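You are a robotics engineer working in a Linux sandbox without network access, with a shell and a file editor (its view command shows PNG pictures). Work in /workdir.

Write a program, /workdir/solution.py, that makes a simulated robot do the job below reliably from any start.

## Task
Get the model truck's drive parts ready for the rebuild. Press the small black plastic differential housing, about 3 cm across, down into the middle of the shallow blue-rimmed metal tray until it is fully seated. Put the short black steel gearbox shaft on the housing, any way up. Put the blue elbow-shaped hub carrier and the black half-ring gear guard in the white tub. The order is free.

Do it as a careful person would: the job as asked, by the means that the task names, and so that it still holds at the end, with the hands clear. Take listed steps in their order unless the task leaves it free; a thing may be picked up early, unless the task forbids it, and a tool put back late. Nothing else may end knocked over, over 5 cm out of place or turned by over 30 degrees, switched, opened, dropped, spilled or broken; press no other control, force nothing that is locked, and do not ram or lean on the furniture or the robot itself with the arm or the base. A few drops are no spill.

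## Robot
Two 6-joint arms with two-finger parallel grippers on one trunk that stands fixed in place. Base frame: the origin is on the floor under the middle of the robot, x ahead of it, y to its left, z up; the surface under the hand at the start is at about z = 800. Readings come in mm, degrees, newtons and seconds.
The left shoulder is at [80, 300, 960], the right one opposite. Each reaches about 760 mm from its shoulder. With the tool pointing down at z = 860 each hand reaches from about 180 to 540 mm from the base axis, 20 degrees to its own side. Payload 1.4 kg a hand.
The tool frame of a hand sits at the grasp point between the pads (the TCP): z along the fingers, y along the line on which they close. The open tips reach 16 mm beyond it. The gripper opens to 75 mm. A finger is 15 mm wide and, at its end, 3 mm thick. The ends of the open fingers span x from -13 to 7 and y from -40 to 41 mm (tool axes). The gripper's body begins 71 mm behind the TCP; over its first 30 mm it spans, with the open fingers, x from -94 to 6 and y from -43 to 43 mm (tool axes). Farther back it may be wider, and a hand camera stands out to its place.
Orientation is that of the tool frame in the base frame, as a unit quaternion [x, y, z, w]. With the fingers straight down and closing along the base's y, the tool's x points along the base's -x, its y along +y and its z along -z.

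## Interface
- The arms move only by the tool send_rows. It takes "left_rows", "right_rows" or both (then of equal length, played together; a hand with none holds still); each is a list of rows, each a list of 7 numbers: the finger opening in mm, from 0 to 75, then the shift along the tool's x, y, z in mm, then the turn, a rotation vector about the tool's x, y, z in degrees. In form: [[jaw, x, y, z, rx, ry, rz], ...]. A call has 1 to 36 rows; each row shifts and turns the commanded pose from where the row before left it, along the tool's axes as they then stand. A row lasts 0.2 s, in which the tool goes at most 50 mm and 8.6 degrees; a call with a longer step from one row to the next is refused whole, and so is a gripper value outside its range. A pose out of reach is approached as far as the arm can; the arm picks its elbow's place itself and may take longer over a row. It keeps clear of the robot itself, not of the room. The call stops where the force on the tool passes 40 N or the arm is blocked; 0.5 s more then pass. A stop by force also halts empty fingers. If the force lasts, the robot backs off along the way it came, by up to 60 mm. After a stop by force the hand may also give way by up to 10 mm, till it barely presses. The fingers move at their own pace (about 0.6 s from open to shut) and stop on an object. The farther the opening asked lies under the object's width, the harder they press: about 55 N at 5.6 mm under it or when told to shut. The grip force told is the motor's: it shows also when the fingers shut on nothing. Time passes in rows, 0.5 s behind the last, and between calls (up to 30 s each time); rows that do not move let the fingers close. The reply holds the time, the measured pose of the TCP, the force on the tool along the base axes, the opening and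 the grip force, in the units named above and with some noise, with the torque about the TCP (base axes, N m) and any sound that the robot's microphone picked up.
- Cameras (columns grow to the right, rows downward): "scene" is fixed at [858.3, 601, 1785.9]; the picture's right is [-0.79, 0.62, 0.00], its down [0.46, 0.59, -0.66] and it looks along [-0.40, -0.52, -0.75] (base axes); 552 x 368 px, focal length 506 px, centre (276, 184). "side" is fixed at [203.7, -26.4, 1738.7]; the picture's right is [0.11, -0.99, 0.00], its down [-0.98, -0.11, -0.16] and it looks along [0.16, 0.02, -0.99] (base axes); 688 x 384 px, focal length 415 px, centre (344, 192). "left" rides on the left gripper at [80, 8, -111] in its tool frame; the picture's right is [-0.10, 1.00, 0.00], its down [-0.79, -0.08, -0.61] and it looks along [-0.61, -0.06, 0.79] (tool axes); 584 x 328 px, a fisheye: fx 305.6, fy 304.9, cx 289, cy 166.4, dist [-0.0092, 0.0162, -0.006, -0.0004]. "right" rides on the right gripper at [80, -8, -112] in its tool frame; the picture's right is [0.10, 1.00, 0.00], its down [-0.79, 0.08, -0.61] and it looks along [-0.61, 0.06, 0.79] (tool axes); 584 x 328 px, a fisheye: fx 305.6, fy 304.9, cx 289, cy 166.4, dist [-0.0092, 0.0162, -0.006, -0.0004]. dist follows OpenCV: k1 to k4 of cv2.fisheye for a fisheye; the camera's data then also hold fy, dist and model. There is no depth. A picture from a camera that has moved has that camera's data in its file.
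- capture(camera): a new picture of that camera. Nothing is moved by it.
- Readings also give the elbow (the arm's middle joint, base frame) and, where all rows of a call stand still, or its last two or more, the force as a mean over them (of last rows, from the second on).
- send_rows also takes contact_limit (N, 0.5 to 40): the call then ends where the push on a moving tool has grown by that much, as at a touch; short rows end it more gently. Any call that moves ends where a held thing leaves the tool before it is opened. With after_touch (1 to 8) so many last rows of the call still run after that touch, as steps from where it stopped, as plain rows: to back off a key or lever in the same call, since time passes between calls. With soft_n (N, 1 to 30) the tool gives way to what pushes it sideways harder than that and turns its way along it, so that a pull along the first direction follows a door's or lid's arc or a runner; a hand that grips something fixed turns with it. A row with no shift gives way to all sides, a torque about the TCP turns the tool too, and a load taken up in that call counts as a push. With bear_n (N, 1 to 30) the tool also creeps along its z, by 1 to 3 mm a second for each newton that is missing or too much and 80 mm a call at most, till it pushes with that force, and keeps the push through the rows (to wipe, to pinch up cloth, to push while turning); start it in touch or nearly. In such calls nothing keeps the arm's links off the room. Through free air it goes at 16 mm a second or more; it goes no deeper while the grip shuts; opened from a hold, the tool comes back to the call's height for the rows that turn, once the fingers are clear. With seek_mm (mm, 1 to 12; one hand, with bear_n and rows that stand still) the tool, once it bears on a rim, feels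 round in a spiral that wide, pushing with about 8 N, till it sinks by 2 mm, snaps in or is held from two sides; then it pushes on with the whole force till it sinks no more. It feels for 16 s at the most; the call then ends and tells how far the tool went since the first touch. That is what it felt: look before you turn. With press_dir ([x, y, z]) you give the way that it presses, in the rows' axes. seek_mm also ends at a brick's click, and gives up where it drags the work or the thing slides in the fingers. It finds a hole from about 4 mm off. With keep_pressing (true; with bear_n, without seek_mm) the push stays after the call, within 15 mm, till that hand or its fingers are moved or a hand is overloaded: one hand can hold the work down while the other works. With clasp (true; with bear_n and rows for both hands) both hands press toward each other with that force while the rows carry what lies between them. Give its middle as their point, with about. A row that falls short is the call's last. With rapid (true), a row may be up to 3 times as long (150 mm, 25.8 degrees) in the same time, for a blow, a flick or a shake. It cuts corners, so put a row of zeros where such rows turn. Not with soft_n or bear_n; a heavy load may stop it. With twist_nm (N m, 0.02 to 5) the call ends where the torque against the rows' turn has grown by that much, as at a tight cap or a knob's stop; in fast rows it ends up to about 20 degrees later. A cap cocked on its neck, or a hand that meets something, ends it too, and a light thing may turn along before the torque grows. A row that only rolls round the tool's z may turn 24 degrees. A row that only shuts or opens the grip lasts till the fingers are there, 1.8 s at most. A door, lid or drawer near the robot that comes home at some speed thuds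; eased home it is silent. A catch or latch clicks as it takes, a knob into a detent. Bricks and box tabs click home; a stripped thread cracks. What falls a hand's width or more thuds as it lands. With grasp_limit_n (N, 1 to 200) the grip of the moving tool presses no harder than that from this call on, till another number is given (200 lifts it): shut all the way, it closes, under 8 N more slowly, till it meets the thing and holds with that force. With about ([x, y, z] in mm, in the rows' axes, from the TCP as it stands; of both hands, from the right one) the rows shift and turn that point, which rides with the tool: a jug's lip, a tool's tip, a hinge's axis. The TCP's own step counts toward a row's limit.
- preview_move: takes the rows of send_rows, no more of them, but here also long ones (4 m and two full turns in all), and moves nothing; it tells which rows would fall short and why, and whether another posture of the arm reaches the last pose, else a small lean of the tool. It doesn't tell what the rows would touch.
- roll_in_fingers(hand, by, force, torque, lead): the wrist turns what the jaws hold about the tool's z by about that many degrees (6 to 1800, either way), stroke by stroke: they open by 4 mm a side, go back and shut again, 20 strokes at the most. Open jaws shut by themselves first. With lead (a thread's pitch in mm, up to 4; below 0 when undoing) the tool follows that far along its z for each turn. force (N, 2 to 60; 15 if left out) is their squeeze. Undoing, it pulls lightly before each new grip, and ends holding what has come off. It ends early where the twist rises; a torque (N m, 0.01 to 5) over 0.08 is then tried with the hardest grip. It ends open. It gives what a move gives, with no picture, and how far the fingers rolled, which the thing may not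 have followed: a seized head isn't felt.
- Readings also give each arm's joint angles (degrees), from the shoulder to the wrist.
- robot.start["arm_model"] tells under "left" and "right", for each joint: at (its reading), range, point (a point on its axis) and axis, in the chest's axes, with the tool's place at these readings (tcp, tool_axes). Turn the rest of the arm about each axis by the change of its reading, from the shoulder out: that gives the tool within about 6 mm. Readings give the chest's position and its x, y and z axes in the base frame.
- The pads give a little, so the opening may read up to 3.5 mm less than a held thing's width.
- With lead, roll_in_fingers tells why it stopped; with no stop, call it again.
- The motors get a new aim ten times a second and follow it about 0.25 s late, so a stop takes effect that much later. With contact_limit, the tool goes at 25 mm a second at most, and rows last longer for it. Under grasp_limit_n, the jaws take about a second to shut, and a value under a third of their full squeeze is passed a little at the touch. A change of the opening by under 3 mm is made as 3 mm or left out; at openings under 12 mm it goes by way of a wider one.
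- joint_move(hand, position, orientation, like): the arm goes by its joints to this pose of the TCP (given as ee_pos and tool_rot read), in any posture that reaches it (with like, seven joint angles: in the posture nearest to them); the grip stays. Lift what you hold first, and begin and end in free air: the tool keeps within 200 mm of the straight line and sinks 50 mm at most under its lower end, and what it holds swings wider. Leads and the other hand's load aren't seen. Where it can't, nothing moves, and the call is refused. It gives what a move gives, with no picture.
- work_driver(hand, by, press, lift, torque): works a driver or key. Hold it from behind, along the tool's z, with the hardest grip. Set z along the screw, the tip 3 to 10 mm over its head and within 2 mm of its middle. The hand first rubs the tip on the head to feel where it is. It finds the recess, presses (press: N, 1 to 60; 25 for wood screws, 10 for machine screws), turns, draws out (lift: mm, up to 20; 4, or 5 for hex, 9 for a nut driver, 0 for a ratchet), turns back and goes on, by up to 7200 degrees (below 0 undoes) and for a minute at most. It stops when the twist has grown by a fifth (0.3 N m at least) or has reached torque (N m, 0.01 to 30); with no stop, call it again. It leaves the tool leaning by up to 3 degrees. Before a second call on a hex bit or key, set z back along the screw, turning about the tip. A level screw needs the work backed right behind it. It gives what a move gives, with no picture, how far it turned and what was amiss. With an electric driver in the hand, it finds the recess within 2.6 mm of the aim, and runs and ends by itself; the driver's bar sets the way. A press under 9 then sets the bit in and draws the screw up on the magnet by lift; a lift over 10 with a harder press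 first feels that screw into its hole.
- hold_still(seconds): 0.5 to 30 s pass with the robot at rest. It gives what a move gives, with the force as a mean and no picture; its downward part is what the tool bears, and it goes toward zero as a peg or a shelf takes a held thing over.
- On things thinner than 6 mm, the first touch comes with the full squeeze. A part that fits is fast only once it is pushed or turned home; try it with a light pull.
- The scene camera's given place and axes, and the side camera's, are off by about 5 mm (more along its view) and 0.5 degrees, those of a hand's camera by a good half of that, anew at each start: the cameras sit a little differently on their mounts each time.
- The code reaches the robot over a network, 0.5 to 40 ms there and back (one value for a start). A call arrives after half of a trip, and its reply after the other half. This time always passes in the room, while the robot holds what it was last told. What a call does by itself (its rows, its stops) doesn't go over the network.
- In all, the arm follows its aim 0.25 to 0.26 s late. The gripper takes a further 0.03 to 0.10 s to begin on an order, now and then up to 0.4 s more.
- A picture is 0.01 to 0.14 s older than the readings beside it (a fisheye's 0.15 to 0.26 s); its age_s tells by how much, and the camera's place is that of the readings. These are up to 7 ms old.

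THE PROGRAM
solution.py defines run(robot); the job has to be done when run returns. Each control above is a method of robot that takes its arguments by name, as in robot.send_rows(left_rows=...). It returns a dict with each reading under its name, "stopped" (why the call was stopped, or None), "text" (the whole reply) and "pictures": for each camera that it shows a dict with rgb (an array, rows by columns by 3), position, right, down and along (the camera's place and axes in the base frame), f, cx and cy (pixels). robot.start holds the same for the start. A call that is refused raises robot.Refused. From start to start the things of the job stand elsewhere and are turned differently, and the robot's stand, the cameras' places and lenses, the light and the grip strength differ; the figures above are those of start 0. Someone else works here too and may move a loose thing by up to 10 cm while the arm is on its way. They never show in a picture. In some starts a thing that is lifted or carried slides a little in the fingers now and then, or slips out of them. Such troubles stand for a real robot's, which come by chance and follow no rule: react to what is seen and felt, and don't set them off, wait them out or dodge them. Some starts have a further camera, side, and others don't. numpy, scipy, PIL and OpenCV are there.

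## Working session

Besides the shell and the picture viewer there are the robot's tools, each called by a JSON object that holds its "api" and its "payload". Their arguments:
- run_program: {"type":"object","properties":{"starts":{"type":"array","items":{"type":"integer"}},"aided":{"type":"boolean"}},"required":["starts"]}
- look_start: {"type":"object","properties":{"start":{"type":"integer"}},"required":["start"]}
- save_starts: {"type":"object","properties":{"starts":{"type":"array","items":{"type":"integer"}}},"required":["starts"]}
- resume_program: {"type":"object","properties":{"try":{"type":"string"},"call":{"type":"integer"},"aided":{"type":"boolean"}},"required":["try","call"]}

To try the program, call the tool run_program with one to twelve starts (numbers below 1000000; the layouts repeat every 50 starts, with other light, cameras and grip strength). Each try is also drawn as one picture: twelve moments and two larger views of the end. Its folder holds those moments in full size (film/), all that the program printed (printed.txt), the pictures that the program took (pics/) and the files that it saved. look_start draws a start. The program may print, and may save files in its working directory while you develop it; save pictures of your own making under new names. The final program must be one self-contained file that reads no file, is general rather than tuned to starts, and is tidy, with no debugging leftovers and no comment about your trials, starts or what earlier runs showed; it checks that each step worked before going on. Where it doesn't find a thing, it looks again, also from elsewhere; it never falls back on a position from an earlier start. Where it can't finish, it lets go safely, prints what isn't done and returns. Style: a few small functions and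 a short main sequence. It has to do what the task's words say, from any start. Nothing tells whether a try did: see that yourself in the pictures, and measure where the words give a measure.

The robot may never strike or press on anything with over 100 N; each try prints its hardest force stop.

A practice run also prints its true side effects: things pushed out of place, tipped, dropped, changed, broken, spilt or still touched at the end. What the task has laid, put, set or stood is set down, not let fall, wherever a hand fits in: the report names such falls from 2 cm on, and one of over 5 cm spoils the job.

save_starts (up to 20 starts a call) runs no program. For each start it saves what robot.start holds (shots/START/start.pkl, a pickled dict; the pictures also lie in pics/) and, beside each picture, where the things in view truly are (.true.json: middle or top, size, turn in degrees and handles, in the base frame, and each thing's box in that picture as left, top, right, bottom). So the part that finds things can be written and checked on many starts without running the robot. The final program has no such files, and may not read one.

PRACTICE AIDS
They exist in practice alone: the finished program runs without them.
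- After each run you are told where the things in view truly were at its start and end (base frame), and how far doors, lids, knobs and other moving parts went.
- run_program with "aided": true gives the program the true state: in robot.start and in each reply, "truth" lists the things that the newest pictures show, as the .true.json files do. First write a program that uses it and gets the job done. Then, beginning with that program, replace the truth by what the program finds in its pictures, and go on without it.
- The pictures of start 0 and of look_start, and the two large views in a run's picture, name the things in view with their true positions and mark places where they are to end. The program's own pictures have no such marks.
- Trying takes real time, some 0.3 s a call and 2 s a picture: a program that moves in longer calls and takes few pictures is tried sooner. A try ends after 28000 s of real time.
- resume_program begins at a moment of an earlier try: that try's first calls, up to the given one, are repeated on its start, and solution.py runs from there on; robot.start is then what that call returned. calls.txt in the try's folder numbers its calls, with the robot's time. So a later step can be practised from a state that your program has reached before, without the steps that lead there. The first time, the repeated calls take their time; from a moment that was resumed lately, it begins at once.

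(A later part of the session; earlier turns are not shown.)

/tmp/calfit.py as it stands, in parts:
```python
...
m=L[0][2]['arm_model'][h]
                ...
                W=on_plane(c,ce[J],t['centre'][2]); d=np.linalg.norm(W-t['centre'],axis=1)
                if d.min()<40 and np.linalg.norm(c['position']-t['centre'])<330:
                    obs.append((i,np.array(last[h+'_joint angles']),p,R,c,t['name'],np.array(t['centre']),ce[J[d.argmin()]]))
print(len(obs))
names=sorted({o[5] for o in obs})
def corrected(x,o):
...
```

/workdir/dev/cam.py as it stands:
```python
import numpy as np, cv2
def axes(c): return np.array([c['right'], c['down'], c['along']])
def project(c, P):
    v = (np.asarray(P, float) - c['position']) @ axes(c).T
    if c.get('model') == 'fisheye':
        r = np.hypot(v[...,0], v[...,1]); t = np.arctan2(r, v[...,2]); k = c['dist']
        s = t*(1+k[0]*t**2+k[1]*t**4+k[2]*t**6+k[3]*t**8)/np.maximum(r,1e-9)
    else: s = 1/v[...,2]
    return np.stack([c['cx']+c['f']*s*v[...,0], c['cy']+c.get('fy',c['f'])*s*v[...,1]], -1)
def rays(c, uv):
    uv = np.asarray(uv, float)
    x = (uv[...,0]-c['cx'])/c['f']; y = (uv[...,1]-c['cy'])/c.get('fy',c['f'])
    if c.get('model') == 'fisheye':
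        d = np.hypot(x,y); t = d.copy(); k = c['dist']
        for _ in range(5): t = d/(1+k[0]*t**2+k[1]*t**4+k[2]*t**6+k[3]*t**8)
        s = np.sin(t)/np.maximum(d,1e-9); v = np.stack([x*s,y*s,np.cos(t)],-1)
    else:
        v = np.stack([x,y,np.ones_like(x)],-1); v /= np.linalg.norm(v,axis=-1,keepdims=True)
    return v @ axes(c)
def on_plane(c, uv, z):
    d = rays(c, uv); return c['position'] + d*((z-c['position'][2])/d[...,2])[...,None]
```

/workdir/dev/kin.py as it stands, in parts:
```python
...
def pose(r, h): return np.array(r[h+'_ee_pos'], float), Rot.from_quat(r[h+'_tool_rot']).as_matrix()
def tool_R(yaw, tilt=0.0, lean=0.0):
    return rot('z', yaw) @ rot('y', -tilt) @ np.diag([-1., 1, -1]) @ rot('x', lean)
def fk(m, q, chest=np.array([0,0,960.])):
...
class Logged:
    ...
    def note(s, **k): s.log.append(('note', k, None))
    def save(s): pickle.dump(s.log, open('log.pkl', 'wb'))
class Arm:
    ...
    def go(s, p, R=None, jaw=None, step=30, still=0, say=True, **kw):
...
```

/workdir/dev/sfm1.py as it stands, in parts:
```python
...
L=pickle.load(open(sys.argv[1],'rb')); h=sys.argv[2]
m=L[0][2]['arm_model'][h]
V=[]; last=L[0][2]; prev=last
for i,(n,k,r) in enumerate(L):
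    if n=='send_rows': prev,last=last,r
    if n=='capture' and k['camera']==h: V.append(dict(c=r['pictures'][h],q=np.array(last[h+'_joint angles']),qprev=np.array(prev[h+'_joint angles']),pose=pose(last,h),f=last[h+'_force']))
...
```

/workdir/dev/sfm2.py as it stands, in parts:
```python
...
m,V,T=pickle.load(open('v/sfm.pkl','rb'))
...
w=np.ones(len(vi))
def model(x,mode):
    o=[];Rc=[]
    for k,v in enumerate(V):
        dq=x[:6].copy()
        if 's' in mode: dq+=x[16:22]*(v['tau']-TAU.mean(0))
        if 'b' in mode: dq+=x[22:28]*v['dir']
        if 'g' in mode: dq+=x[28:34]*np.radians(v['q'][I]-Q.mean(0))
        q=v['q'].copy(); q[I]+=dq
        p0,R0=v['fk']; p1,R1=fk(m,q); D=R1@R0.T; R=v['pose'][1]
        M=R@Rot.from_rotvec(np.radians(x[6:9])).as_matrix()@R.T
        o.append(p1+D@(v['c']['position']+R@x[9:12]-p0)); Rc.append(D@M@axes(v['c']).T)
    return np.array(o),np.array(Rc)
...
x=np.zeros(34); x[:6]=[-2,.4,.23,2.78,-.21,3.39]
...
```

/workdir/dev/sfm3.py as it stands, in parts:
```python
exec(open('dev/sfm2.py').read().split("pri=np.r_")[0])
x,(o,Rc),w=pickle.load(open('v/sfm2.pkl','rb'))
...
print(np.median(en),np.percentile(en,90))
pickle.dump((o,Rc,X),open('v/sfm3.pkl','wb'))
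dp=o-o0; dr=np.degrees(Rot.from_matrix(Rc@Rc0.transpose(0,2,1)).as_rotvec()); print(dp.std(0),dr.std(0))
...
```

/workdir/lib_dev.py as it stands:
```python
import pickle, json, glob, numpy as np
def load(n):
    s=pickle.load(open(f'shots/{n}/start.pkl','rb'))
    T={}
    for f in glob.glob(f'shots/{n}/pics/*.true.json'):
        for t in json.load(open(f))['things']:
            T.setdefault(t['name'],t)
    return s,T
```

```bash
cd /workdir; cat > dev/sfm4.py <<'E'
import sys
sys.argv=['','runs/005_start9/log.pkl','left']
exec(open('dev/calfit.py').read().split("names=sorted")[0]); O=[o for o in obs if 'guard' not in o[5]]
sys.argv=['','runs/006_start9/log.pkl','left']
exec(open('dev/calfit.py').read().split("names=sorted")[0]); O+=[o for o in obs if 'guard' not in o[5]]
exec(open('dev/sfm2.py').read().split("def model")[0])
o3,Rc3,X=pickle.load(open('v/sfm3.pkl','rb'))
def chain(q):
    R=np.eye(3); out=[R]
    for a,q0,qq in zip(m['axis'],m['at'],q):
        a=np.array(a)
        if a.any(): R=R@Rot.from_rotvec(a/np.linalg.norm(a)*np.radians(qq-q0)).as_matrix(); out.append(R)
    return out
def cam(x,q,R,c,dr=0,tau=0):
    q2=q.copy(); q2[I]+=x[:6]; q2[0]-=0.16*dr; q2[5]+=0.25*np.tanh(tau/0.1)
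    p0,R0=fk(m,q); p1,R1=fk(m,q2); D=R1@R0.T
    M=R@Rot.from_rotvec(np.radians(x[6:9])).as_matrix()@R.T
    sh=sum(Rk@x[18+3*k:21+3*k] for k,Rk in enumerate(chain(q2)[:6]))
    return p1+D@(c['position']+R@x[9:12]-p0)+sh, D@M@axes(c).T, p1+sh-p0
def f(x,free,det=False):
    G=Rot.from_rotvec(np.radians(x[12:15])).as_matrix(); r=[]
    for k,v in enumerate(V):
        o,Rc,_=cam(x,v['q'],v['pose'][1],v['c'],v['dir'][0],v['tau'][4])
        r.append(np.r_[(G@(o3[k]-[450,200,950])*(1+x[36]/100)+[450,200,950]+x[15:18]-o)/.7,np.degrees(Rot.from_matrix(G@Rc3[k]@Rc.T).as_rotvec())/.1])
    r2=[]
    for i,q,p,R,c,n,P,uv in O:
        o,Rc,_=cam(x,q,R,c); d=Rc@axes(c)@rays(c,uv); r2.append(np.cross(d,P-o)/1.5)
    pri=np.r_[[5]*6,[.3]*3,[2]*3,[5]*3,[50]*3,np.repeat([20 if k in free else .01 for k in range(6)],3),1]
    if det: return np.sqrt((np.array(r)**2).mean(0)).round(2),np.sqrt((np.array(r2)**2).mean()).round(2)
    return np.r_[np.ravel(r),np.ravel(r2),x/pri]
for free in ([],[0],[1],[3],[4],[5],[0,4]):
    s=least_squares(f,np.zeros(37),args=(free,),loss='soft_l1',max_nfev=10); x=s.x
    v=V[0]
    print(free,round(s.cost,1),f(x,free,True),'off',x[:6].round(2),'cam',x[6:12].round(1),'sh',[x[18+3*k:21+3*k].round(1) for k in free],'tcp err home',cam(x,np.array(m['at']),np.diag([-1,1,-1]),v['c'])[2].round(1))
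E
time python3 dev/sfm4.py
```

```text
24
21
tau [0.   6.79 4.96 0.54 0.   0.  ] [0.   1.17 0.23 0.24 0.14 0.01]
[13.94064598  9.78755103 13.76804938 12.83848495 18.27915625 37.786687  ]
[] 854.3 (array([3.53, 2.3 , 1.1 , 2.81, 1.75, 0.89]), np.float64(4.45)) off [-1.53 -0.57  1.87  4.01 -0.17  2.41] cam [-0.1 -0.4 -2.  -0.2 -0.2 -0.2] sh [] tcp err home [-26.1   5.8   0.4]
[0] 762.7 (array([2.44, 1.47, 0.89, 2.34, 1.2 , 0.94]), np.float64(4.16)) off [-1.89 -0.24  1.45  4.26 -0.49  2.92] cam [-0.3 -0.  -1.5 -0.8 -0.7  0.1] sh [array([-0.1, -0.2,  0.3])] tcp err home [-25.3   6.3   2.2]
[1] 765.2 (array([2.41, 1.46, 0.89, 2.36, 1.21, 0.95]), np.float64(4.19)) off [-1.86 -0.23  1.43  4.26 -0.5   2.94] cam [-0.3 -0.  -1.5 -0.8 -0.7  0.1] sh [array([-0.1,  0.1,  0.3])] tcp err home [-25.2   6.3   2.2]
[3] 658.0 (array([2.24, 1.35, 0.87, 2.39, 1.23, 0.97]), np.float64(4.13)) off [-1.91 -0.24  1.29  4.45 -0.53  3.07] cam [-0.3 -0.  -1.3 -1.  -0.8  0.2] sh [array([0.1, 0.1, 0.7])] tcp err home [-25.1   6.5   2.4]
[4] 761.2 (array([2.45, 1.46, 0.89, 2.34, 1.21, 0.95]), np.float64(4.17)) off [-1.86 -0.22  1.42  4.26 -0.5   2.93] cam [-0.3 -0.  -1.5 -0.8 -0.7  0.1] sh [array([-0. ,  0.1,  0.4])] tcp err home [-25.1   6.3   2.2]
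[5] 763.4 (array([2.42, 1.44, 0.89, 2.28, 1.21, 0.93]), np.float64(4.17)) off [-1.85 -0.26  1.43  4.28 -0.48  2.92] cam [-0.3 -0.1 -1.5 -0.8 -0.7  0.1] sh [array([-0. ,  0.1, -0.1])] tcp err home [-25.2   6.3   2.1]
[0, 4] 639.8 (array([2.19, 1.34, 0.86, 2.44, 1.23, 0.98]), np.float64(4.16)) off [-1.94 -0.27  1.27  4.51 -0.53  3.06] cam [-0.3 -0.  -1.3 -1.  -0.8  0.2] sh [array([-0. , -0.3,  0.3]), array([0. , 0.1, 0.4])] tcp err home [-25.3   6.4   2.5]
real	1m31.943s
user	1m36.959s
sys	0m0.088s
```

```bash
cd /workdir; sed -i "s/loss='soft_l1',max_nfev=10)/method='lm',max_nfev=200)/" dev/sfm4.py; time python3 dev/sfm4.py | tail -7
```

```text
[] 602.8 (array([1.45, 1.12, 1.61, 1.39, 1.17, 0.84]), np.float64(2.07)) off [-2.21  0.99 -2.06  6.83 -0.41  4.24] cam [-0.3 -0.1 -0.1 -1.2  0.7  1.7] sh [] tcp err home [-18.6   7.8   8. ]
[0] 183.8 (array([0.59, 0.68, 0.97, 0.82, 1.15, 0.83]), np.float64(0.65)) off [-0.1   0.19  0.22  5.83 -0.38  4.2 ] cam [-0.2 -0.1 -0.  -1.6  0.5  2.3] sh [array([20.7,  3.2, -1.2])] tcp err home [-4.8 -0.8  2.8]
[1] 409.2 (array([1.4 , 1.21, 1.38, 1.01, 1.17, 0.83]), np.float64(1.36)) off [-2.05 -0.18  0.22  5.95 -0.42  4.21] cam [-0.2 -0.1 -0.1  0.9  1.   3.8] sh [array([11.1,  0.3,  3.3])] tcp err home [-14.5   7.2   9.3]
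[3] 410.2 (array([1.7 , 1.16, 1.06, 1.14, 1.18, 0.83]), np.float64(1.3)) off [-2.06  0.18  1.4   4.32 -0.41  4.2 ] cam [-0.2 -0.2 -0.1  0.1  0.9  2.4] sh [array([10.7,  0. ,  8. ])] tcp err home [-14.8   7.    6.3]
[4] 500.6 (array([1.26, 1.1 , 1.73, 1.14, 1.16, 0.83]), np.float64(1.73)) off [-2.27  0.58 -1.23  6.56 -0.37  4.2 ] cam [-0.2 -0.1 -0.1  0.8  0.9  5.7] sh [array([ 5.1, -0.5,  5. ])] tcp err home [-15.7   7.8  11.7]
[5] 523.1 (array([1.28, 1.09, 1.78, 1.25, 1.19, 0.84]), np.float64(1.76)) off [-2.02  0.24 -1.12  6.71 -0.45  4.33] cam [-0.3 -0.2 -0.1  0.   0.6 -0. ] sh [array([ 5.3,  1.4, -3.3])] tcp err home [-17.2   7.9   5. ]
[0, 4] 176.2 (array([0.52, 0.65, 0.94, 0.82, 1.15, 0.83]), np.float64(0.63)) off [-0.12  0.37 -0.03  5.9  -0.38  4.19] cam [-0.2 -0.1 -0.  -1.6  0.5  2.9] sh [array([21. ,  3.3, -2.4]), array([-0.9, -0.3,  1.9])] tcp err home [-4.3 -0.9  3.5]
real	1m28.020s
user	1m28.067s
sys	0m0.124s
```

```bash
cd /workdir
cat > solution.py <<'E'
import sys; sys.path.insert(0,'/workdir/dev')
from kin import *
def run(robot):
    robot = Logged(robot)
    A = Arm(robot, 'left'); B = Arm(robot, 'right')
    B.go([400,-130,960], tool_R(90,35))
    for yaw in (0,-90,-135,60):
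        A.go([400,80,880], tool_R(yaw,0))
        robot.note(yaw=yaw); robot.capture(camera='right')
    A.go([400,80,880], tool_R(-90,0), jaw=20, still=4)
    robot.note(yaw=-90); robot.capture(camera='right'); robot.capture(camera='left')
    A.go([400,80,880], tool_R(0,0), jaw=0, still=4)
    robot.note(yaw=0); robot.capture(camera='right'); robot.capture(camera='left')
    robot.save()
E
```

```text
(no output)
```

{"api": "run_program", "payload": {"starts": [9]}}

```text
start 9: the program ran to its end; ended at 25 s after 15 calls; force stops 0; side effects: none; picture: runs/007_start9/film.png
truly, at the start (base frame, mm): differential housing middle [409.0, 58.0, 806.0], turned 49.0 degrees; blue parts tray top [624.0, 33.0, 802.0], turned 58.0 degrees; gearbox shaft middle [421.0, -85.0, 805.0], turned -177.0 degrees; blue hub carrier middle [286.0, -82.0, 808.0], turned -21.0 degrees; screw tub middle [521.0, -105.0, 834.0], turned -91.0 degrees; gear guard middle [517.0, 50.0, 810.0], turned -84.0 degrees; 8 mm socket screw middle [565.0, 324.0, 804.0], turned -90.0 degrees; swollen battery pack middle [575.0, -300.0, 815.0], turned -85.0 degrees; front right wheel hub middle [567.0, 409.0, 854.0], turned to 0.0 degrees (shut 0.0, open 360.0); wire offcut middle [580.0, 265.0, 804.0], turned -90.0 degrees; outer pack socket middle [626.0, 308.0, 806.0], turned -16.0 degrees; wire offcut middle [620.0, 246.0, 804.0], turned -90.0 degrees; black battery lead middle [643.0, 386.0, 852.0]; red battery lead middle [649.0, 384.0, 853.0]; slanted shim middle [675.0, 360.0, 804.0], turned -108.0 degrees; wide wedge shim middle [681.0, 343.0, 804.0], turned -90.0 degrees
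truly, at the end (base frame, mm): differential housing middle [351.0, 82.0, 806.0], turned 48.0 degrees; blue parts tray top [624.0, 33.0, 802.0], turned 58.0 degrees; gearbox shaft middle [421.0, -85.0, 805.0], turned -177.0 degrees; blue hub carrier middle [286.0, -82.0, 808.0], turned -21.0 degrees; screw tub middle [521.0, -105.0, 834.0], turned -91.0 degrees; gear guard middle [517.0, 50.0, 810.0], turned -84.0 degrees; blue parts tray middle [620.0, 33.0, 806.0], turned 78.0 degrees; wire offcut middle [580.0, 265.0, 804.0], turned -90.0 degrees; swollen battery pack middle [575.0, -300.0, 815.0], turned -85.0 degrees; wire offcut middle [620.0, 246.0, 804.0], turned -90.0 degrees; 8 mm socket screw middle [565.0, 324.0, 804.0], turned -90.0 degrees; nut driver middle [700.0, 30.0, 815.0], turned 86.0 degrees; hex key middle [685.0, -160.0, 802.0], turned -80.0 degrees; outer pack socket middle [626.0, 308.0, 806.0], turned -16.0 degrees; steering wheel middle [741.0, -175.0, 952.0], turned to -0.0 degrees (shut -35.0, open 35.0); front right wheel hub middle [567.0, 409.0, 854.0], turned to 0.0 degrees (shut 0.0, open 360.0)
truly, parts that move: front right wheel hub turns from 0 (shut) to 360 (open) degrees: 0 at the start, 0 to 0 on the way, 0 at the end; steering wheel turns from -35 (shut) to 35 (open) degrees: -0 at the start, -0 to -0 on the way, -0 at the end
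right cmd [ 400. -130.  960.] err [-2.  -3.8  0.5] dq [-0.3 -0.8  0.   0.8 -0.1  0.3  0.1] None [-5.3, -0.6, -3.4] 74.9 []
left cmd [400.  80. 880.] err [0.2 0.4 1.6] dq [-0.3 -1.   0.   1.2 -1.1 -0.5 -0.3] None [-8.5, 5.8, -1.3] 74.9 []
left cmd [400.  80. 880.] err [-0.2  1.1 -4.6] dq [-0.1  1.   0.  -0.4  0.2  0.   0.5] None [5.3, -3.5, 1.5] 74.9 []
left cmd [400.  80. 880.] err [-1.   1.  -4.2] dq [-0.   0.6  0.  -0.1  0.1  0.   0.4] None [3.7, -2.8, -0.9] 74.9 []
left cmd [400.  80. 880.] err [-1.7 -1.7 -4.1] dq [ 0.3  0.9  0.  -0.5  0.2  0.  -0.2] None [6.4, -3.9, -0.3] 74.9 []
left cmd [400.  80. 880.] err [-0.1  0.8 -4.3] dq [-0.1  1.   0.  -0.5  0.4  0.1  0.4] None [4.8, -3.4, 0.6] 20.3 []
left cmd [400.  80. 880.] err [-0.7 -0.8 -4.6] dq [ 0.2  1.   0.  -0.4  0.1  0.  -0.2] None [0.8, -1.8, -0.7] 0.0 []
```

```bash
cd /workdir; python3 - <<'E'
import sys; sys.path.insert(0,'dev')
import pickle; from cam import *; from kin import *
from PIL import Image
L=pickle.load(open('runs/007_start9/log.pkl','rb'))
ims=[(255*(list(r['pictures'].values())[0]['rgb']/255)**.6).astype(np.uint8) for n,k,r in L if n=='capture']
ims.append(ims[0]*0)
Image.fromarray(np.vstack([np.hstack(ims[i:i+3]) for i in range(0,9,3)])).save('v/a.png')
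E
```

```text
(no output)
```

View /workdir/v/a.png

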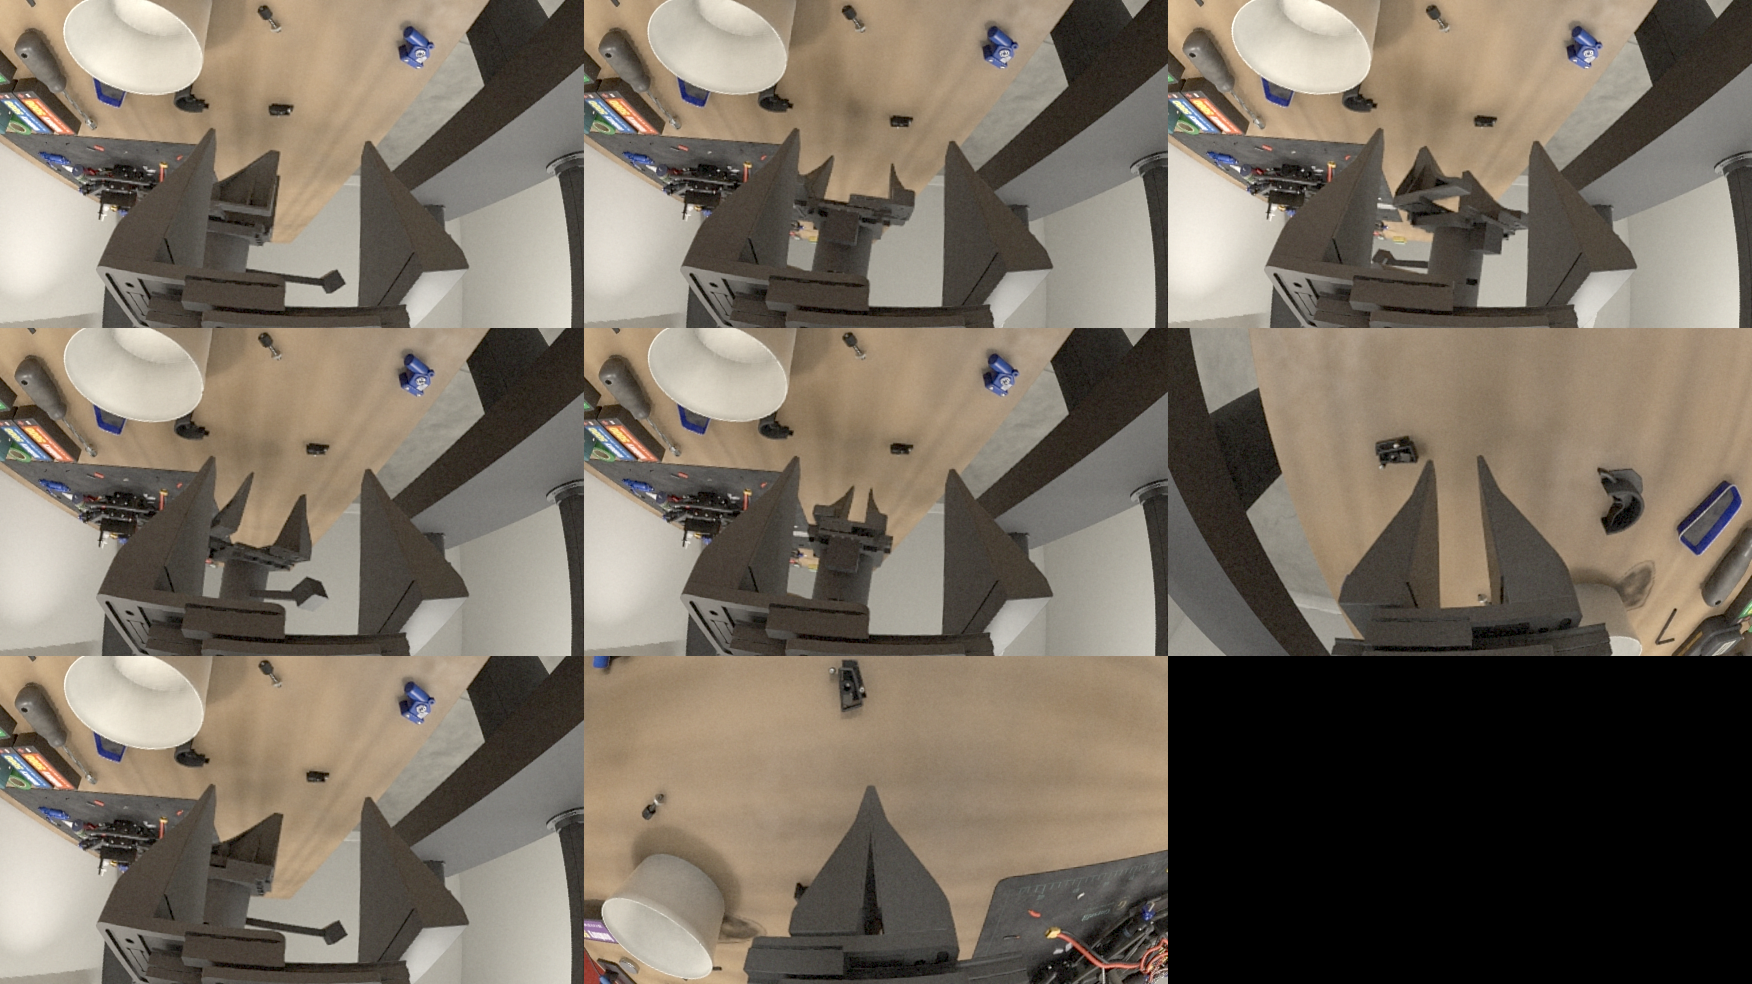

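```bash
cd /workdir; python3 - <<'E'
import sys; sys.path.insert(0,'dev')
import pickle; from cam import *; from kin import *
from PIL import Image
L=pickle.load(open('runs/007_start9/log.pkl','rb'))
m=L[0][2]['arm_model']['left']
C=[];last=None
for n,k,r in L:
    if n=='send_rows': last=r
    if n=='capture': C.append((list(r['pictures'].values())[0],last))
def rect(i,plane,tip,tipuv):
    c,r=C[i]; q=np.array(r['left_joint angles'])+[-.1,.19,0,.22,5.83,-.38,4.2]; p,R=fk(m,q); p+=[20.7,3.2,-1.2]
    a,z=np.meshgrid(np.arange(-110,110,1/3),np.arange(-170,30,1/3))
    P=np.stack([a,0*a,z] if plane=='x' else [0*a,a,z],-1)@R.T+p
    uv=project(c,P)+(np.array(tipuv)-project(c,p+R@tip))
    im=cv2.remap((255*(c['rgb']/255)**.5).astype(np.uint8),uv[...,0].astype('f4'),uv[...,1].astype('f4'),cv2.INTER_CUBIC)
    for v in range(-100,110,20): cv2.line(im,((v+110)*3,0),((v+110)*3,600),(255,0,0) if v==0 else (90,160,255),1); cv2.putText(im,str(v),((v+110)*3,12),0,.4,(255,0,0))
    for v in range(-160,30,20): cv2.line(im,(0,(v+170)*3),(660,(v+170)*3),(255,0,0) if v==0 else (90,160,255),1); cv2.putText(im,str(v),(0,(v+170)*3),0,.4,(255,0,0))
    return im
a=rect(6,'x',[6,0,16],(281,158)); b=rect(4,'y',[0,0,16],(862-584,160)); c=rect(1,'y',[0,0,16],(862-584,160))
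Image.fromarray(np.hstack([a,b,c])).save('v/a.png')
E
```

```text
(no output)
```

View /workdir/v/a.png

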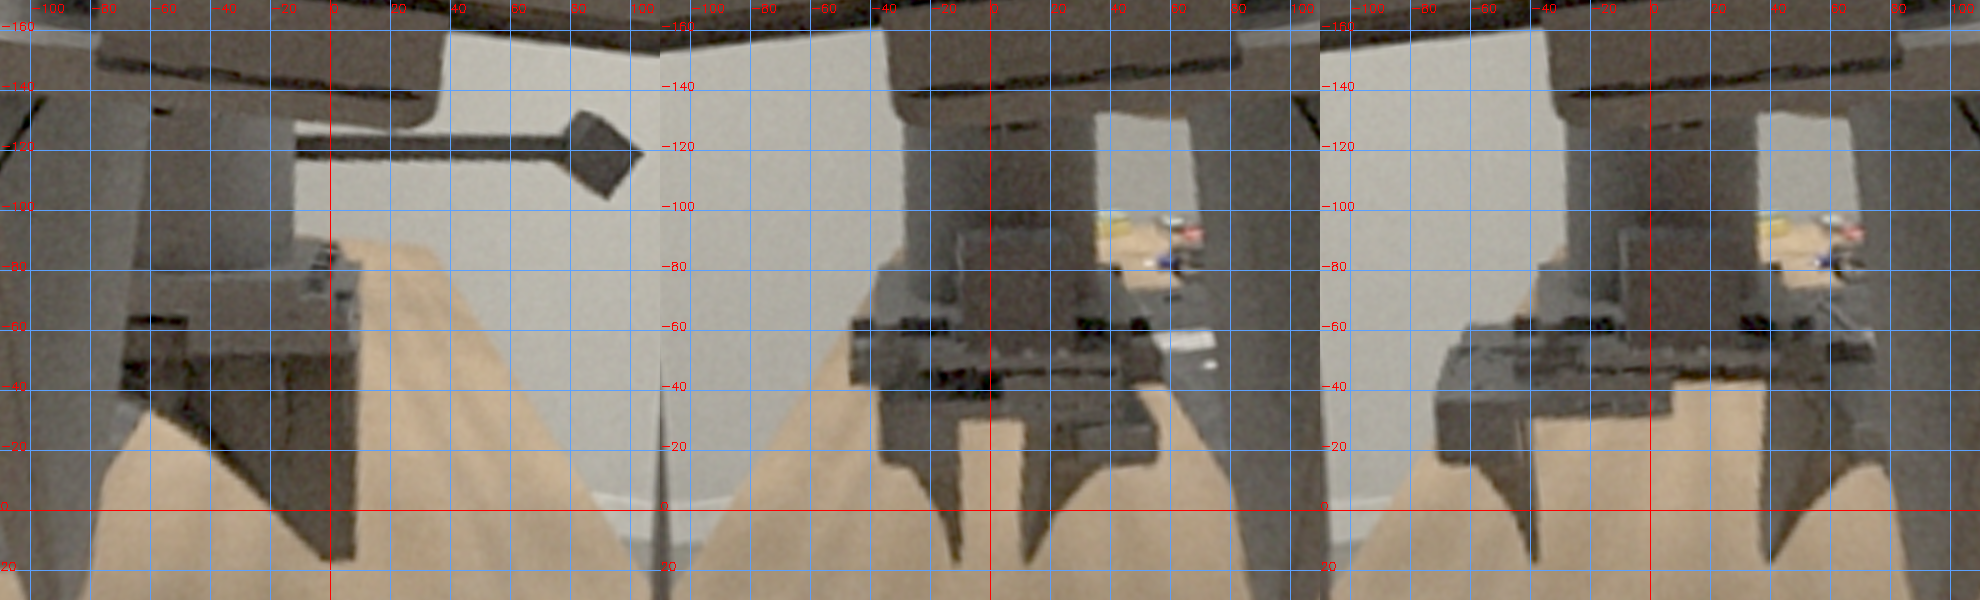

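```bash
cd /workdir
python3 - <<'E'
import sys; sys.path.insert(0,'dev')
import pickle; from kin import *
from lib_dev import load
np.set_printoptions(suppress=True,linewidth=200)
print(np.ptp([load(n)[0]['chest position'] for n in range(40)],axis=0))
I=[0,1,3,4,5,6]
for run,h in (('006_start9','left'),):
    L=pickle.load(open(f'runs/{run}/log.pkl','rb')); m=L[0][2]['arm_model'][h]
    p,R=pose(L[0][2],h); D=[]; qp=np.array(m['at'])
    for n,k,r in L:
        if n!='send_rows' or h+'_rows' not in k: continue
        for row in k[h+'_rows']: p=p+R@row[1:4]; R=R@Rot.from_rotvec(row[4:],degrees=True).as_matrix()
        q=np.array(r[h+'_joint angles']); mp,mR=pose(r,h); q=ik(h,mp,mR)[0]
        lag=(ik(h,p,R)[0]-q)[I]
        J=[]
        for j in I:
            q2=q.copy(); q2[j]+=.01; p2,R2=fk(m,q2); p1,R1=fk(m,q)
            J.append(np.r_[(p2-p1)/1000,Rot.from_matrix(R2@R1.T).as_rotvec()]/np.radians(.01))
        D.append((lag,np.array(J)@np.r_[r[h+'_force'],r[h+'_ft_torque']],np.sign(q-qp)[I])); qp=q
    lag,tau,sg=[np.array(x) for x in zip(*D)]
    for j in range(6):
        a=np.polyfit(np.radians(lag[:,j]),tau[:,j],1); print(j,a.round(2),np.corrcoef(lag[:,j],tau[:,j])[0,1].round(2),[(lag[sg[:,j]==s,j].mean().round(2),lag[sg[:,j]==s,j].std().round(2)) for s in (1,-1)])
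E
```

```text
[0.4 0.6 0.4]
0 [-41.38  -0.03] -0.55 [(np.float64(0.14), np.float64(0.24)), (np.float64(-0.24), np.float64(0.18))]
1 [25.04  0.12] 0.69 [(np.float64(0.7), np.float64(0.43)), (np.float64(-0.13), np.float64(0.57))]
2 [-68.9    0.12] -0.63 [(np.float64(0.01), np.float64(0.56)), (np.float64(-0.62), np.float64(0.53))]
3 [53.79  0.13] 0.43 [(np.float64(0.38), np.float64(0.36)), (np.float64(0.03), np.float64(0.39))]
4 [ 1.22 -0.  ] 0.07 [(np.float64(0.29), np.float64(0.27)), (np.float64(-0.37), np.float64(0.22))]
5 [-7.11  0.02] -0.41 [(np.float64(0.35), np.float64(0.23)), (np.float64(-0.3), np.float64(0.23))]
```

```bash
cd /workdir; cat > dev/carve.py <<'E'
import sys; sys.path.insert(0,'dev')
import pickle; from cam import *; from kin import *
from PIL import Image
from scipy.optimize import least_squares
np.set_printoptions(suppress=True,linewidth=200)
def calibrated(c,r,h,m,d,t,cr,cs):
    p,R=pose(r,h); q=ik(h,p,R)[0]
    p0,R0=fk(m,q); p1,R1=fk(m,q+np.insert(d,2,0)); D=R1@R0.T
    M=R@Rot.from_rotvec(np.radians(cr)).as_matrix()@R.T
    cc=dict(c); cc['position']=p1+D@(c['position']+R@cs-p0)+t
    for a in ('right','down','along'): cc[a]=D@M@c[a]
    return cc
CAL9=([-.1,.19,.22,5.83,-.38,4.2],[20.7,3.2,-1.2],[-.2,-.1,0],[-1.6,.5,2.3])
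def views(path,name,h,cal):
    L=pickle.load(open(path,'rb')); m=L[0][2]['arm_model'][h]; out=[]
    for i,(n,k,r) in enumerate(L):
        if n=='send_rows': last=r
        if n=='note' and k['name']==name and h in L[i+1][2]['pictures']:
            q=L[i+1][2]; t=[t for t in q['truth'] if t['name']==name and 'centre' in t][0]
            c=calibrated(q['pictures'][h],last,h,m,*cal)
            B=rot('z',t['yaw']); c['position']=B.T@(c['position']-[*t['centre'][:2],800])
            for a in ('right','down','along'): c[a]=B.T@c[a]
            out.append(c)
    return out
if __name__=='__main__':
    V=views('runs/005_start9/log.pkl','differential housing','left',CAL9)
    pickle.dump(V,open('v/housing_views.pkl','wb'))
    B=rot('z',-45)
    a,b=np.meshgrid(np.arange(-22,22,.125),np.arange(14,-14,-.125))
    rows=[]
    for z in (0,3,8,10,12):
        P=np.stack([a,b,0*a+z],-1)@B.T
        ims=[]
        for c in V:
            uv=project(c,P).astype('f4'); ims.append(cv2.remap(c['rgb'],uv[...,0],uv[...,1],cv2.INTER_CUBIC).astype('f4'))
        ims=np.array(ims)
        rows.append(np.hstack([255*(x/255)**.45 for x in (np.median(ims,0),ims.max(0),ims[0],ims[7])]))
    Image.fromarray(np.vstack(rows).astype('u1')).save('v/a.png')
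E
python3 dev/carve.py
```

```text
(no output)
```

View /workdir/v/a.png

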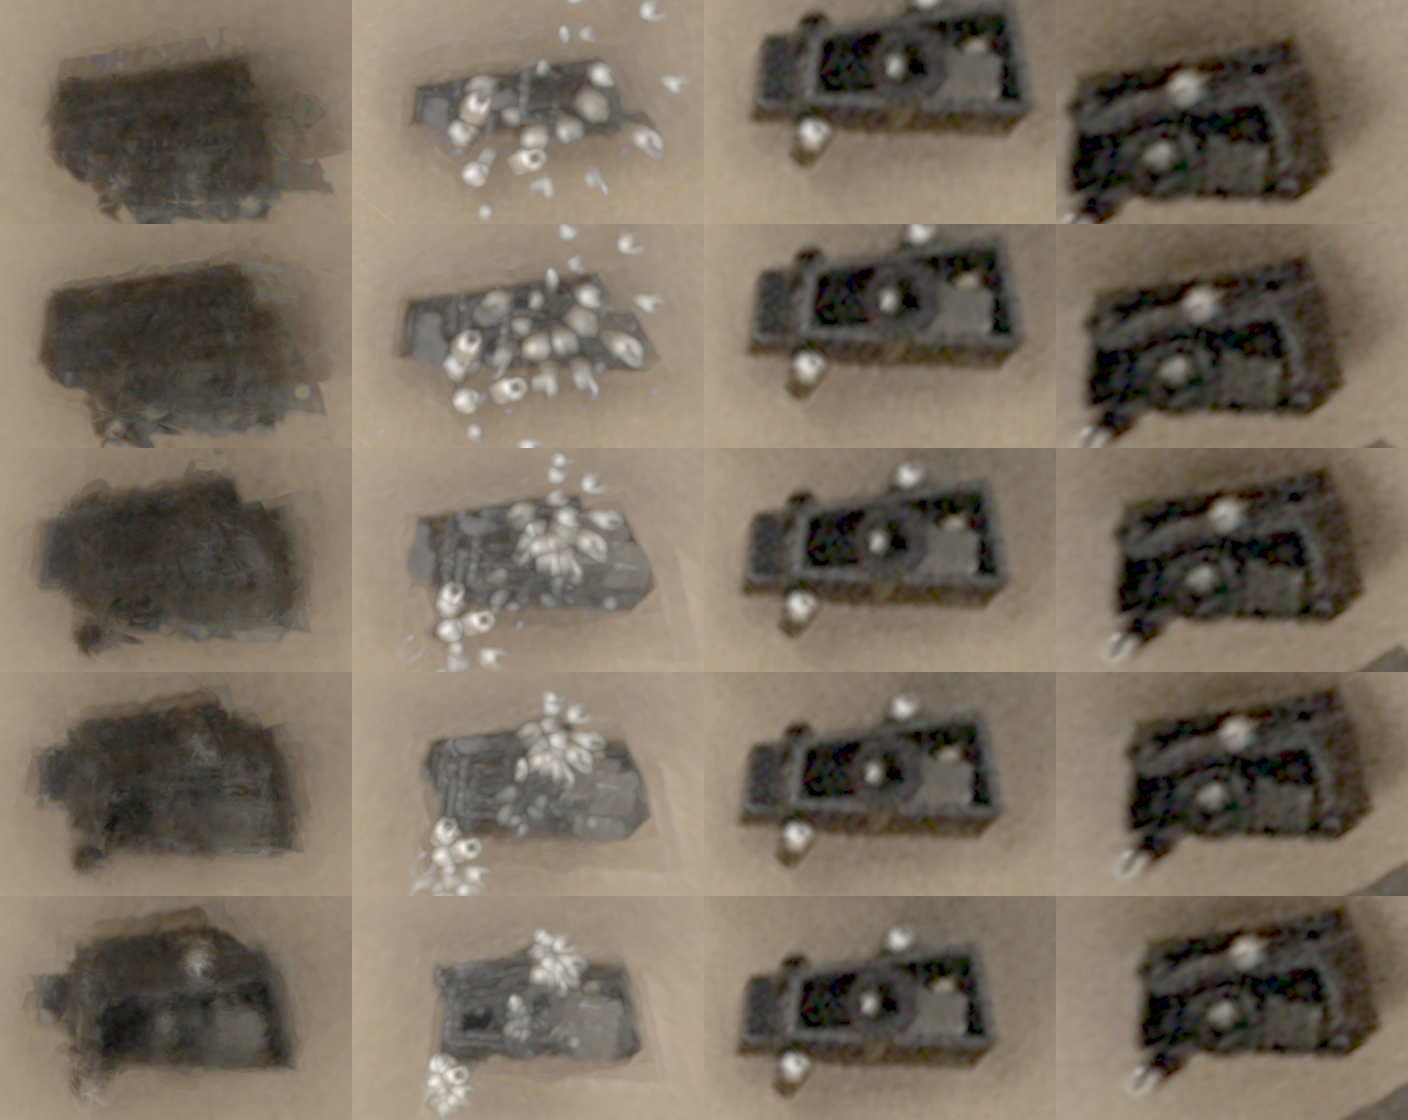

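```bash
cd /workdir
cat > dev/motion.py <<'E'
import numpy as np
from scipy.spatial.transform import Rotation

SIDE = {'left': 1, 'right': -1}
UPPER, FORE, WRIST, HAND, CRANK = 264.0, 252.3, 73.8, 166.5, 44.0
FRICTION = np.array([0.2, 0.6, 0.45, 0.4, 0.25, 0.3])
DOWN = np.diag([-1.0, 1.0, -1.0])


def turn(axes, degrees):
    return Rotation.from_euler(axes, degrees, degrees=True).as_matrix()


def tool(yaw, tilt):
    return turn('ZY', [yaw, -tilt]) @ DOWN


def wrap(a):
    return (a + 180) % 360 - 180


def forward(hand, q):
    az, lift, bend, pitch, out, roll = np.moveaxis(np.asarray(q, float), -1, 0)
    e = np.radians([lift, lift - bend, lift - bend - pitch])
    links = np.array([UPPER, FORE, WRIST])
    r, z = 20 + links @ np.cos(e), links @ np.sin(e)
    R = turn('ZYZX', ...) if False else (turn('ZYZ', np.stack([az, bend + pitch - lift, out], -1))
         @ turn('YZ', np.stack([90 + 0 * roll, roll], -1)))
    wrist = np.stack([60 + r * np.cos(np.radians(az)), 300 * SIDE[hand] + r * np.sin(np.radians(az)), 960 + z], -1)
    return wrist + R @ [CRANK, 0, HAND], R


def inverse(hand, p, R):
    w = p - R @ [CRANK, 0, HAND] - [60, 300 * SIDE[hand], 960]
    az = np.degrees(np.arctan2(w[1], w[0]))
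    L = turn('z', -az) @ R
    dip = np.arctan2(L[2, 2], L[0, 2])
    r, z = np.hypot(w[0], w[1]) - 20 - WRIST * np.cos(dip), w[2] - WRIST * np.sin(dip)
    bend = np.arccos(np.clip((r * r + z * z - UPPER ** 2 - FORE ** 2) / (2 * UPPER * FORE), -1, 1))
    lift = np.arctan2(z, r) + np.arctan2(FORE * np.sin(bend), UPPER + FORE * np.cos(bend))
    x0 = np.array([np.sin(dip), 0, -np.cos(dip)])
    roll = np.arctan2(L[:, 0] @ np.cross(L[:, 2], x0), L[:, 0] @ x0)
    return np.r_[az, np.degrees([lift, bend, lift - bend - dip, np.arcsin(L[1, 2]), roll])]


LOW = np.array([-100, -20, 14, -68, -80, -112])
HIGH = np.array([100, 150, 155, 98, 80, 112])


class Arm:
    def __init__(self, robot, hand):
        self.robot, self.hand = robot, hand
        self.offset, self.shift = np.zeros(6), np.zeros(3)
        self.jaw = 75.0
        self.read(robot.start)
        self.resync()

    def read(self, reply):
        self.reply = reply
        self.raw = (np.array(reply[self.hand + '_ee_pos']), Rotation.from_quat(reply[self.hand + '_tool_rot']).as_matrix())
        self.q = inverse(self.hand, *self.raw)
        self.opening = reply[self.hand + '_opening']
        self.force = np.array(reply.get(self.hand + '_mean force', reply[self.hand + '_force']))

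    def resync(self):
        self.aim = self.q.copy()
        self.lag = np.array([-FRICTION, FRICTION])

    def pose(self, q=None):
        p, R = forward(self.hand, (self.q if q is None else q) + self.offset)
        return p + self.shift, R

    def joints(self, p, R):
        return inverse(self.hand, np.asarray(p) - self.shift, R) - self.offset

    def reaches(self, p, R):
        q = self.joints(p, R)
        return bool(np.all((q > LOW) & (q < HIGH)))

    def send(self, aims, still=0, **options):
        p, R = forward(self.hand, np.vstack([self.aim, aims]))
        back = R[:-1].transpose(0, 2, 1)
        rows = np.c_[np.full(len(back), self.jaw), (back @ np.diff(p, axis=0)[..., None])[..., 0],
                     Rotation.from_matrix(back @ R[1:]).as_rotvec(degrees=True)].tolist()
        rows += [[self.jaw, 0, 0, 0, 0, 0, 0]] * still
        self.aim = np.array(aims[-1])
        for i in range(0, len(rows), 36):
            reply = self.robot.send_rows(**{self.hand + '_rows': rows[i:i + 36]}, **options)
            self.read(reply)
            if reply['stopped'] or 'out of reach' in reply['text']:
                self.resync()
                return False
        return True

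    def line(self, p, R, step):
        p0, R0 = self.pose()
        q0, q1 = self.q, self.joints(p, R)
        n = int(np.ceil(max(np.linalg.norm(p - p0) / step, np.abs(q1 - q0).max() / 6, Rotation.from_matrix(R0.T @ R).magnitude() / 0.11, 1)))
        path = q0 + np.linspace(0, 1, n + 1)[1:, None] * (q1 - q0)
        straight = [self.joints(p0 + (p - p0) * (i + 1) / n, self.pose(q)[1]) for i, q in enumerate(path)]
        return np.array(straight) if np.all((straight > LOW) & (straight < HIGH + 4)) else path

    def move(self, p, R=None, step=30, still=0, learn=True, **options):
        R = self.pose()[1] if R is None else R
        path = self.line(np.asarray(p, float), R, step)
        lag, aims, last, way = self.aim - self.q, [], self.q, np.zeros(6, int)
        for q in path:
            going = np.abs(q - last) > 0.06
            way = np.where(going, np.sign(q - last), way).astype(int)
            lag = np.where(going, self.lag[(way > 0) * 1, range(6)], lag)
            last = np.where(going, q, last)
            aims.append(last + lag)
        done = self.send(aims, still, **options)
        if done and learn:
            for j in np.flatnonzero(way):
                self.lag[int(way[j] > 0), j] = np.clip(self.aim[j] - self.q[j], -2.5, 2.5)
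        return done

    def settle(self, p, R, tolerance=0.7, tries=5, **options):
        errs = []
        for _ in range(tries):
            self.move(p, R, **options)
            errs.append((self.pose()[0] - p).round(1).tolist())
            if np.linalg.norm(self.pose()[0] - p) < tolerance:
                break
        print('settle', errs, self.lag.round(2).tolist())

    def grip(self, jaw, **options):
        self.jaw = jaw
        self.send([self.aim], still=2, **options)
E
cat > dev/ex.py <<'E'
from kin import Logged
from motion import *
np.set_printoptions(suppress=True, linewidth=200)
KNOWN = None
def extra(r):
    return [l for l in r['text'].split('\n') if not l.startswith(('t:','left','right','chest'))]
class Truth:
    def __init__(s, robot): s.robot=robot; s.T={}; s.upd(robot.start)
    def upd(s, r):
        for t in r.get('truth', []):
            s.T[t['name'] + (' top' if 'top' in t else '')] = t
    def look(s, cam):
        r = s.robot.capture(camera=cam); s.upd(r); return r
    def show(s, tag, *names):
        print(tag, *[(n[-7:], s.T[n]['centre'], s.T[n]['yaw'], s.T[n]['tilt'], s.T[n]['foot_top_z']) for n in names])
def cal9(A):
    # own joint conventions: az, lift, bend, pitch, out, roll
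    A.offset = np.array([.1, -.19, .22, 5.83, -.38, -4.2]); A.shift = np.array([20.7, 3.2, -1.2])
def say(tag, A):
    print(tag, A.pose()[0].round(1), 'F', A.force, 'lag', (A.aim-A.q).round(1), 'open', A.opening, A.reply[A.hand+'_gripper_force'], extra(A.reply))
E
python3 - <<'E'
import sys; sys.path.insert(0,'dev')
import kin; from ex import *
from lib_dev import load
s,T=load(9); m=s['arm_model']['left']
class R: start=s
A=Arm(R,'left'); cal9(A); print(A.q, A.pose()[0], forward('left',A.q)[0])
q=np.array(m['at'])+[20,10,0,-10,5,20,40]; p,Rr=kin.fk(m,q); qq=inverse('left',p,Rr); print(qq, forward('left',qq)[0]-p, (forward('left',qq)[1]-Rr).max())
print(A.pose(qq)[0], kin.fk(m,q+[-.1,.19,0,.22,5.83,-.38,4.2])[0]+A.shift)
E
cat > solution.py <<'E'
import sys; sys.path.insert(0,'/workdir/dev')
from ex import *
H,S,TR='differential housing','gearbox shaft','blue parts tray top'
def run(robot):
    robot = Logged(robot); W = Truth(robot)
    try: main(robot, W)
    finally: robot.save()
def main(robot, W):
    A = Arm(robot,'left'); cal9(A); B = Arm(robot,'right')
    B.move([330,-380,950], tool(0,0))
    tilt = 38
    for k in range(3):
        t = W.T[H]; c = np.array(t['centre']); az = -35
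        yaw = az + (t['yaw']-45-az+90)%180-90
        R = tool(yaw, tilt); tip = R @ [5,0,14]
        A.jaw = 36
        A.settle(np.r_[c[:2],845]-tip, R, still=1); W.look('left'); W.show('hover', H)
    A.settle(np.r_[c[:2],812]-tip, R, step=10); W.look('left')
    for z in (806,803,801,799,797,794):
        A.move(np.r_[c[:2],z]-tip, R, step=4, learn=False, still=2); say(f'down {z} {(A.pose()[0]+tip).round(1)}', A)
    A.settle(A.pose()[0]+[0,0,1.5], R); W.look('left'); W.show('before', H)
    A.grip(0, grasp_limit_n=30); say('grip', A); W.look('left'); W.show('gripped', H)
    A.settle(A.pose()[0]+[0,0,50], R, still=2); say('lifted', A); W.look('left'); W.show('lifted', H)
    t = W.T[H]; p,R = A.pose(); held = R.T @ (t['centre'] - p); print('held', held)
    tr = W.T[TR]; g = np.array(tr['top'])
    R = tool(-25, tilt)
    A.move(g+[-60,30,75]-R@held, R)
    A.settle(g+[0,0,35]-R@held, R, still=2); W.look('left'); W.show('over', H)
    A.settle(g+[0,0,12]-R@held, R, still=2, step=10); W.look('left'); W.show('low', H)
    for z in (7,4,1):
        A.move(g+[0,0,z]-R@held, R, step=4, learn=False, still=2); say(f'down {z}', A)
    W.look('left'); W.show('down', H)
    for f in (5, 15, 30):
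        A.send([A.aim], still=12, bear_n=f, press_dir=(R.T@[0,0,-1]).tolist()); say(f'bear {f}', A); print(A.reply['text']); W.look('left'); W.show('pressed', H)
    A.resync()
    A.move(A.pose()[0]+[0,0,10], R, step=3, still=2, learn=False); say('pull', A); W.look('left'); W.show('pulled', H)
E
```

```text
[ 0.42452127 63.52223147 79.57209606 73.60930125 -0.46055338  0.3085599 ] [392.82718698 300.62892804 888.77489898] [397.6 301.4 886. ]
[-19.60153556  53.59741947  69.63505175  78.54328262  19.52016682 -39.68591604] [ 0.  0. -0.] 1.1102230246251565e-16
[412.57155521 213.0131699  868.47208062] [412.57097612 213.00314181 868.46453464]
```

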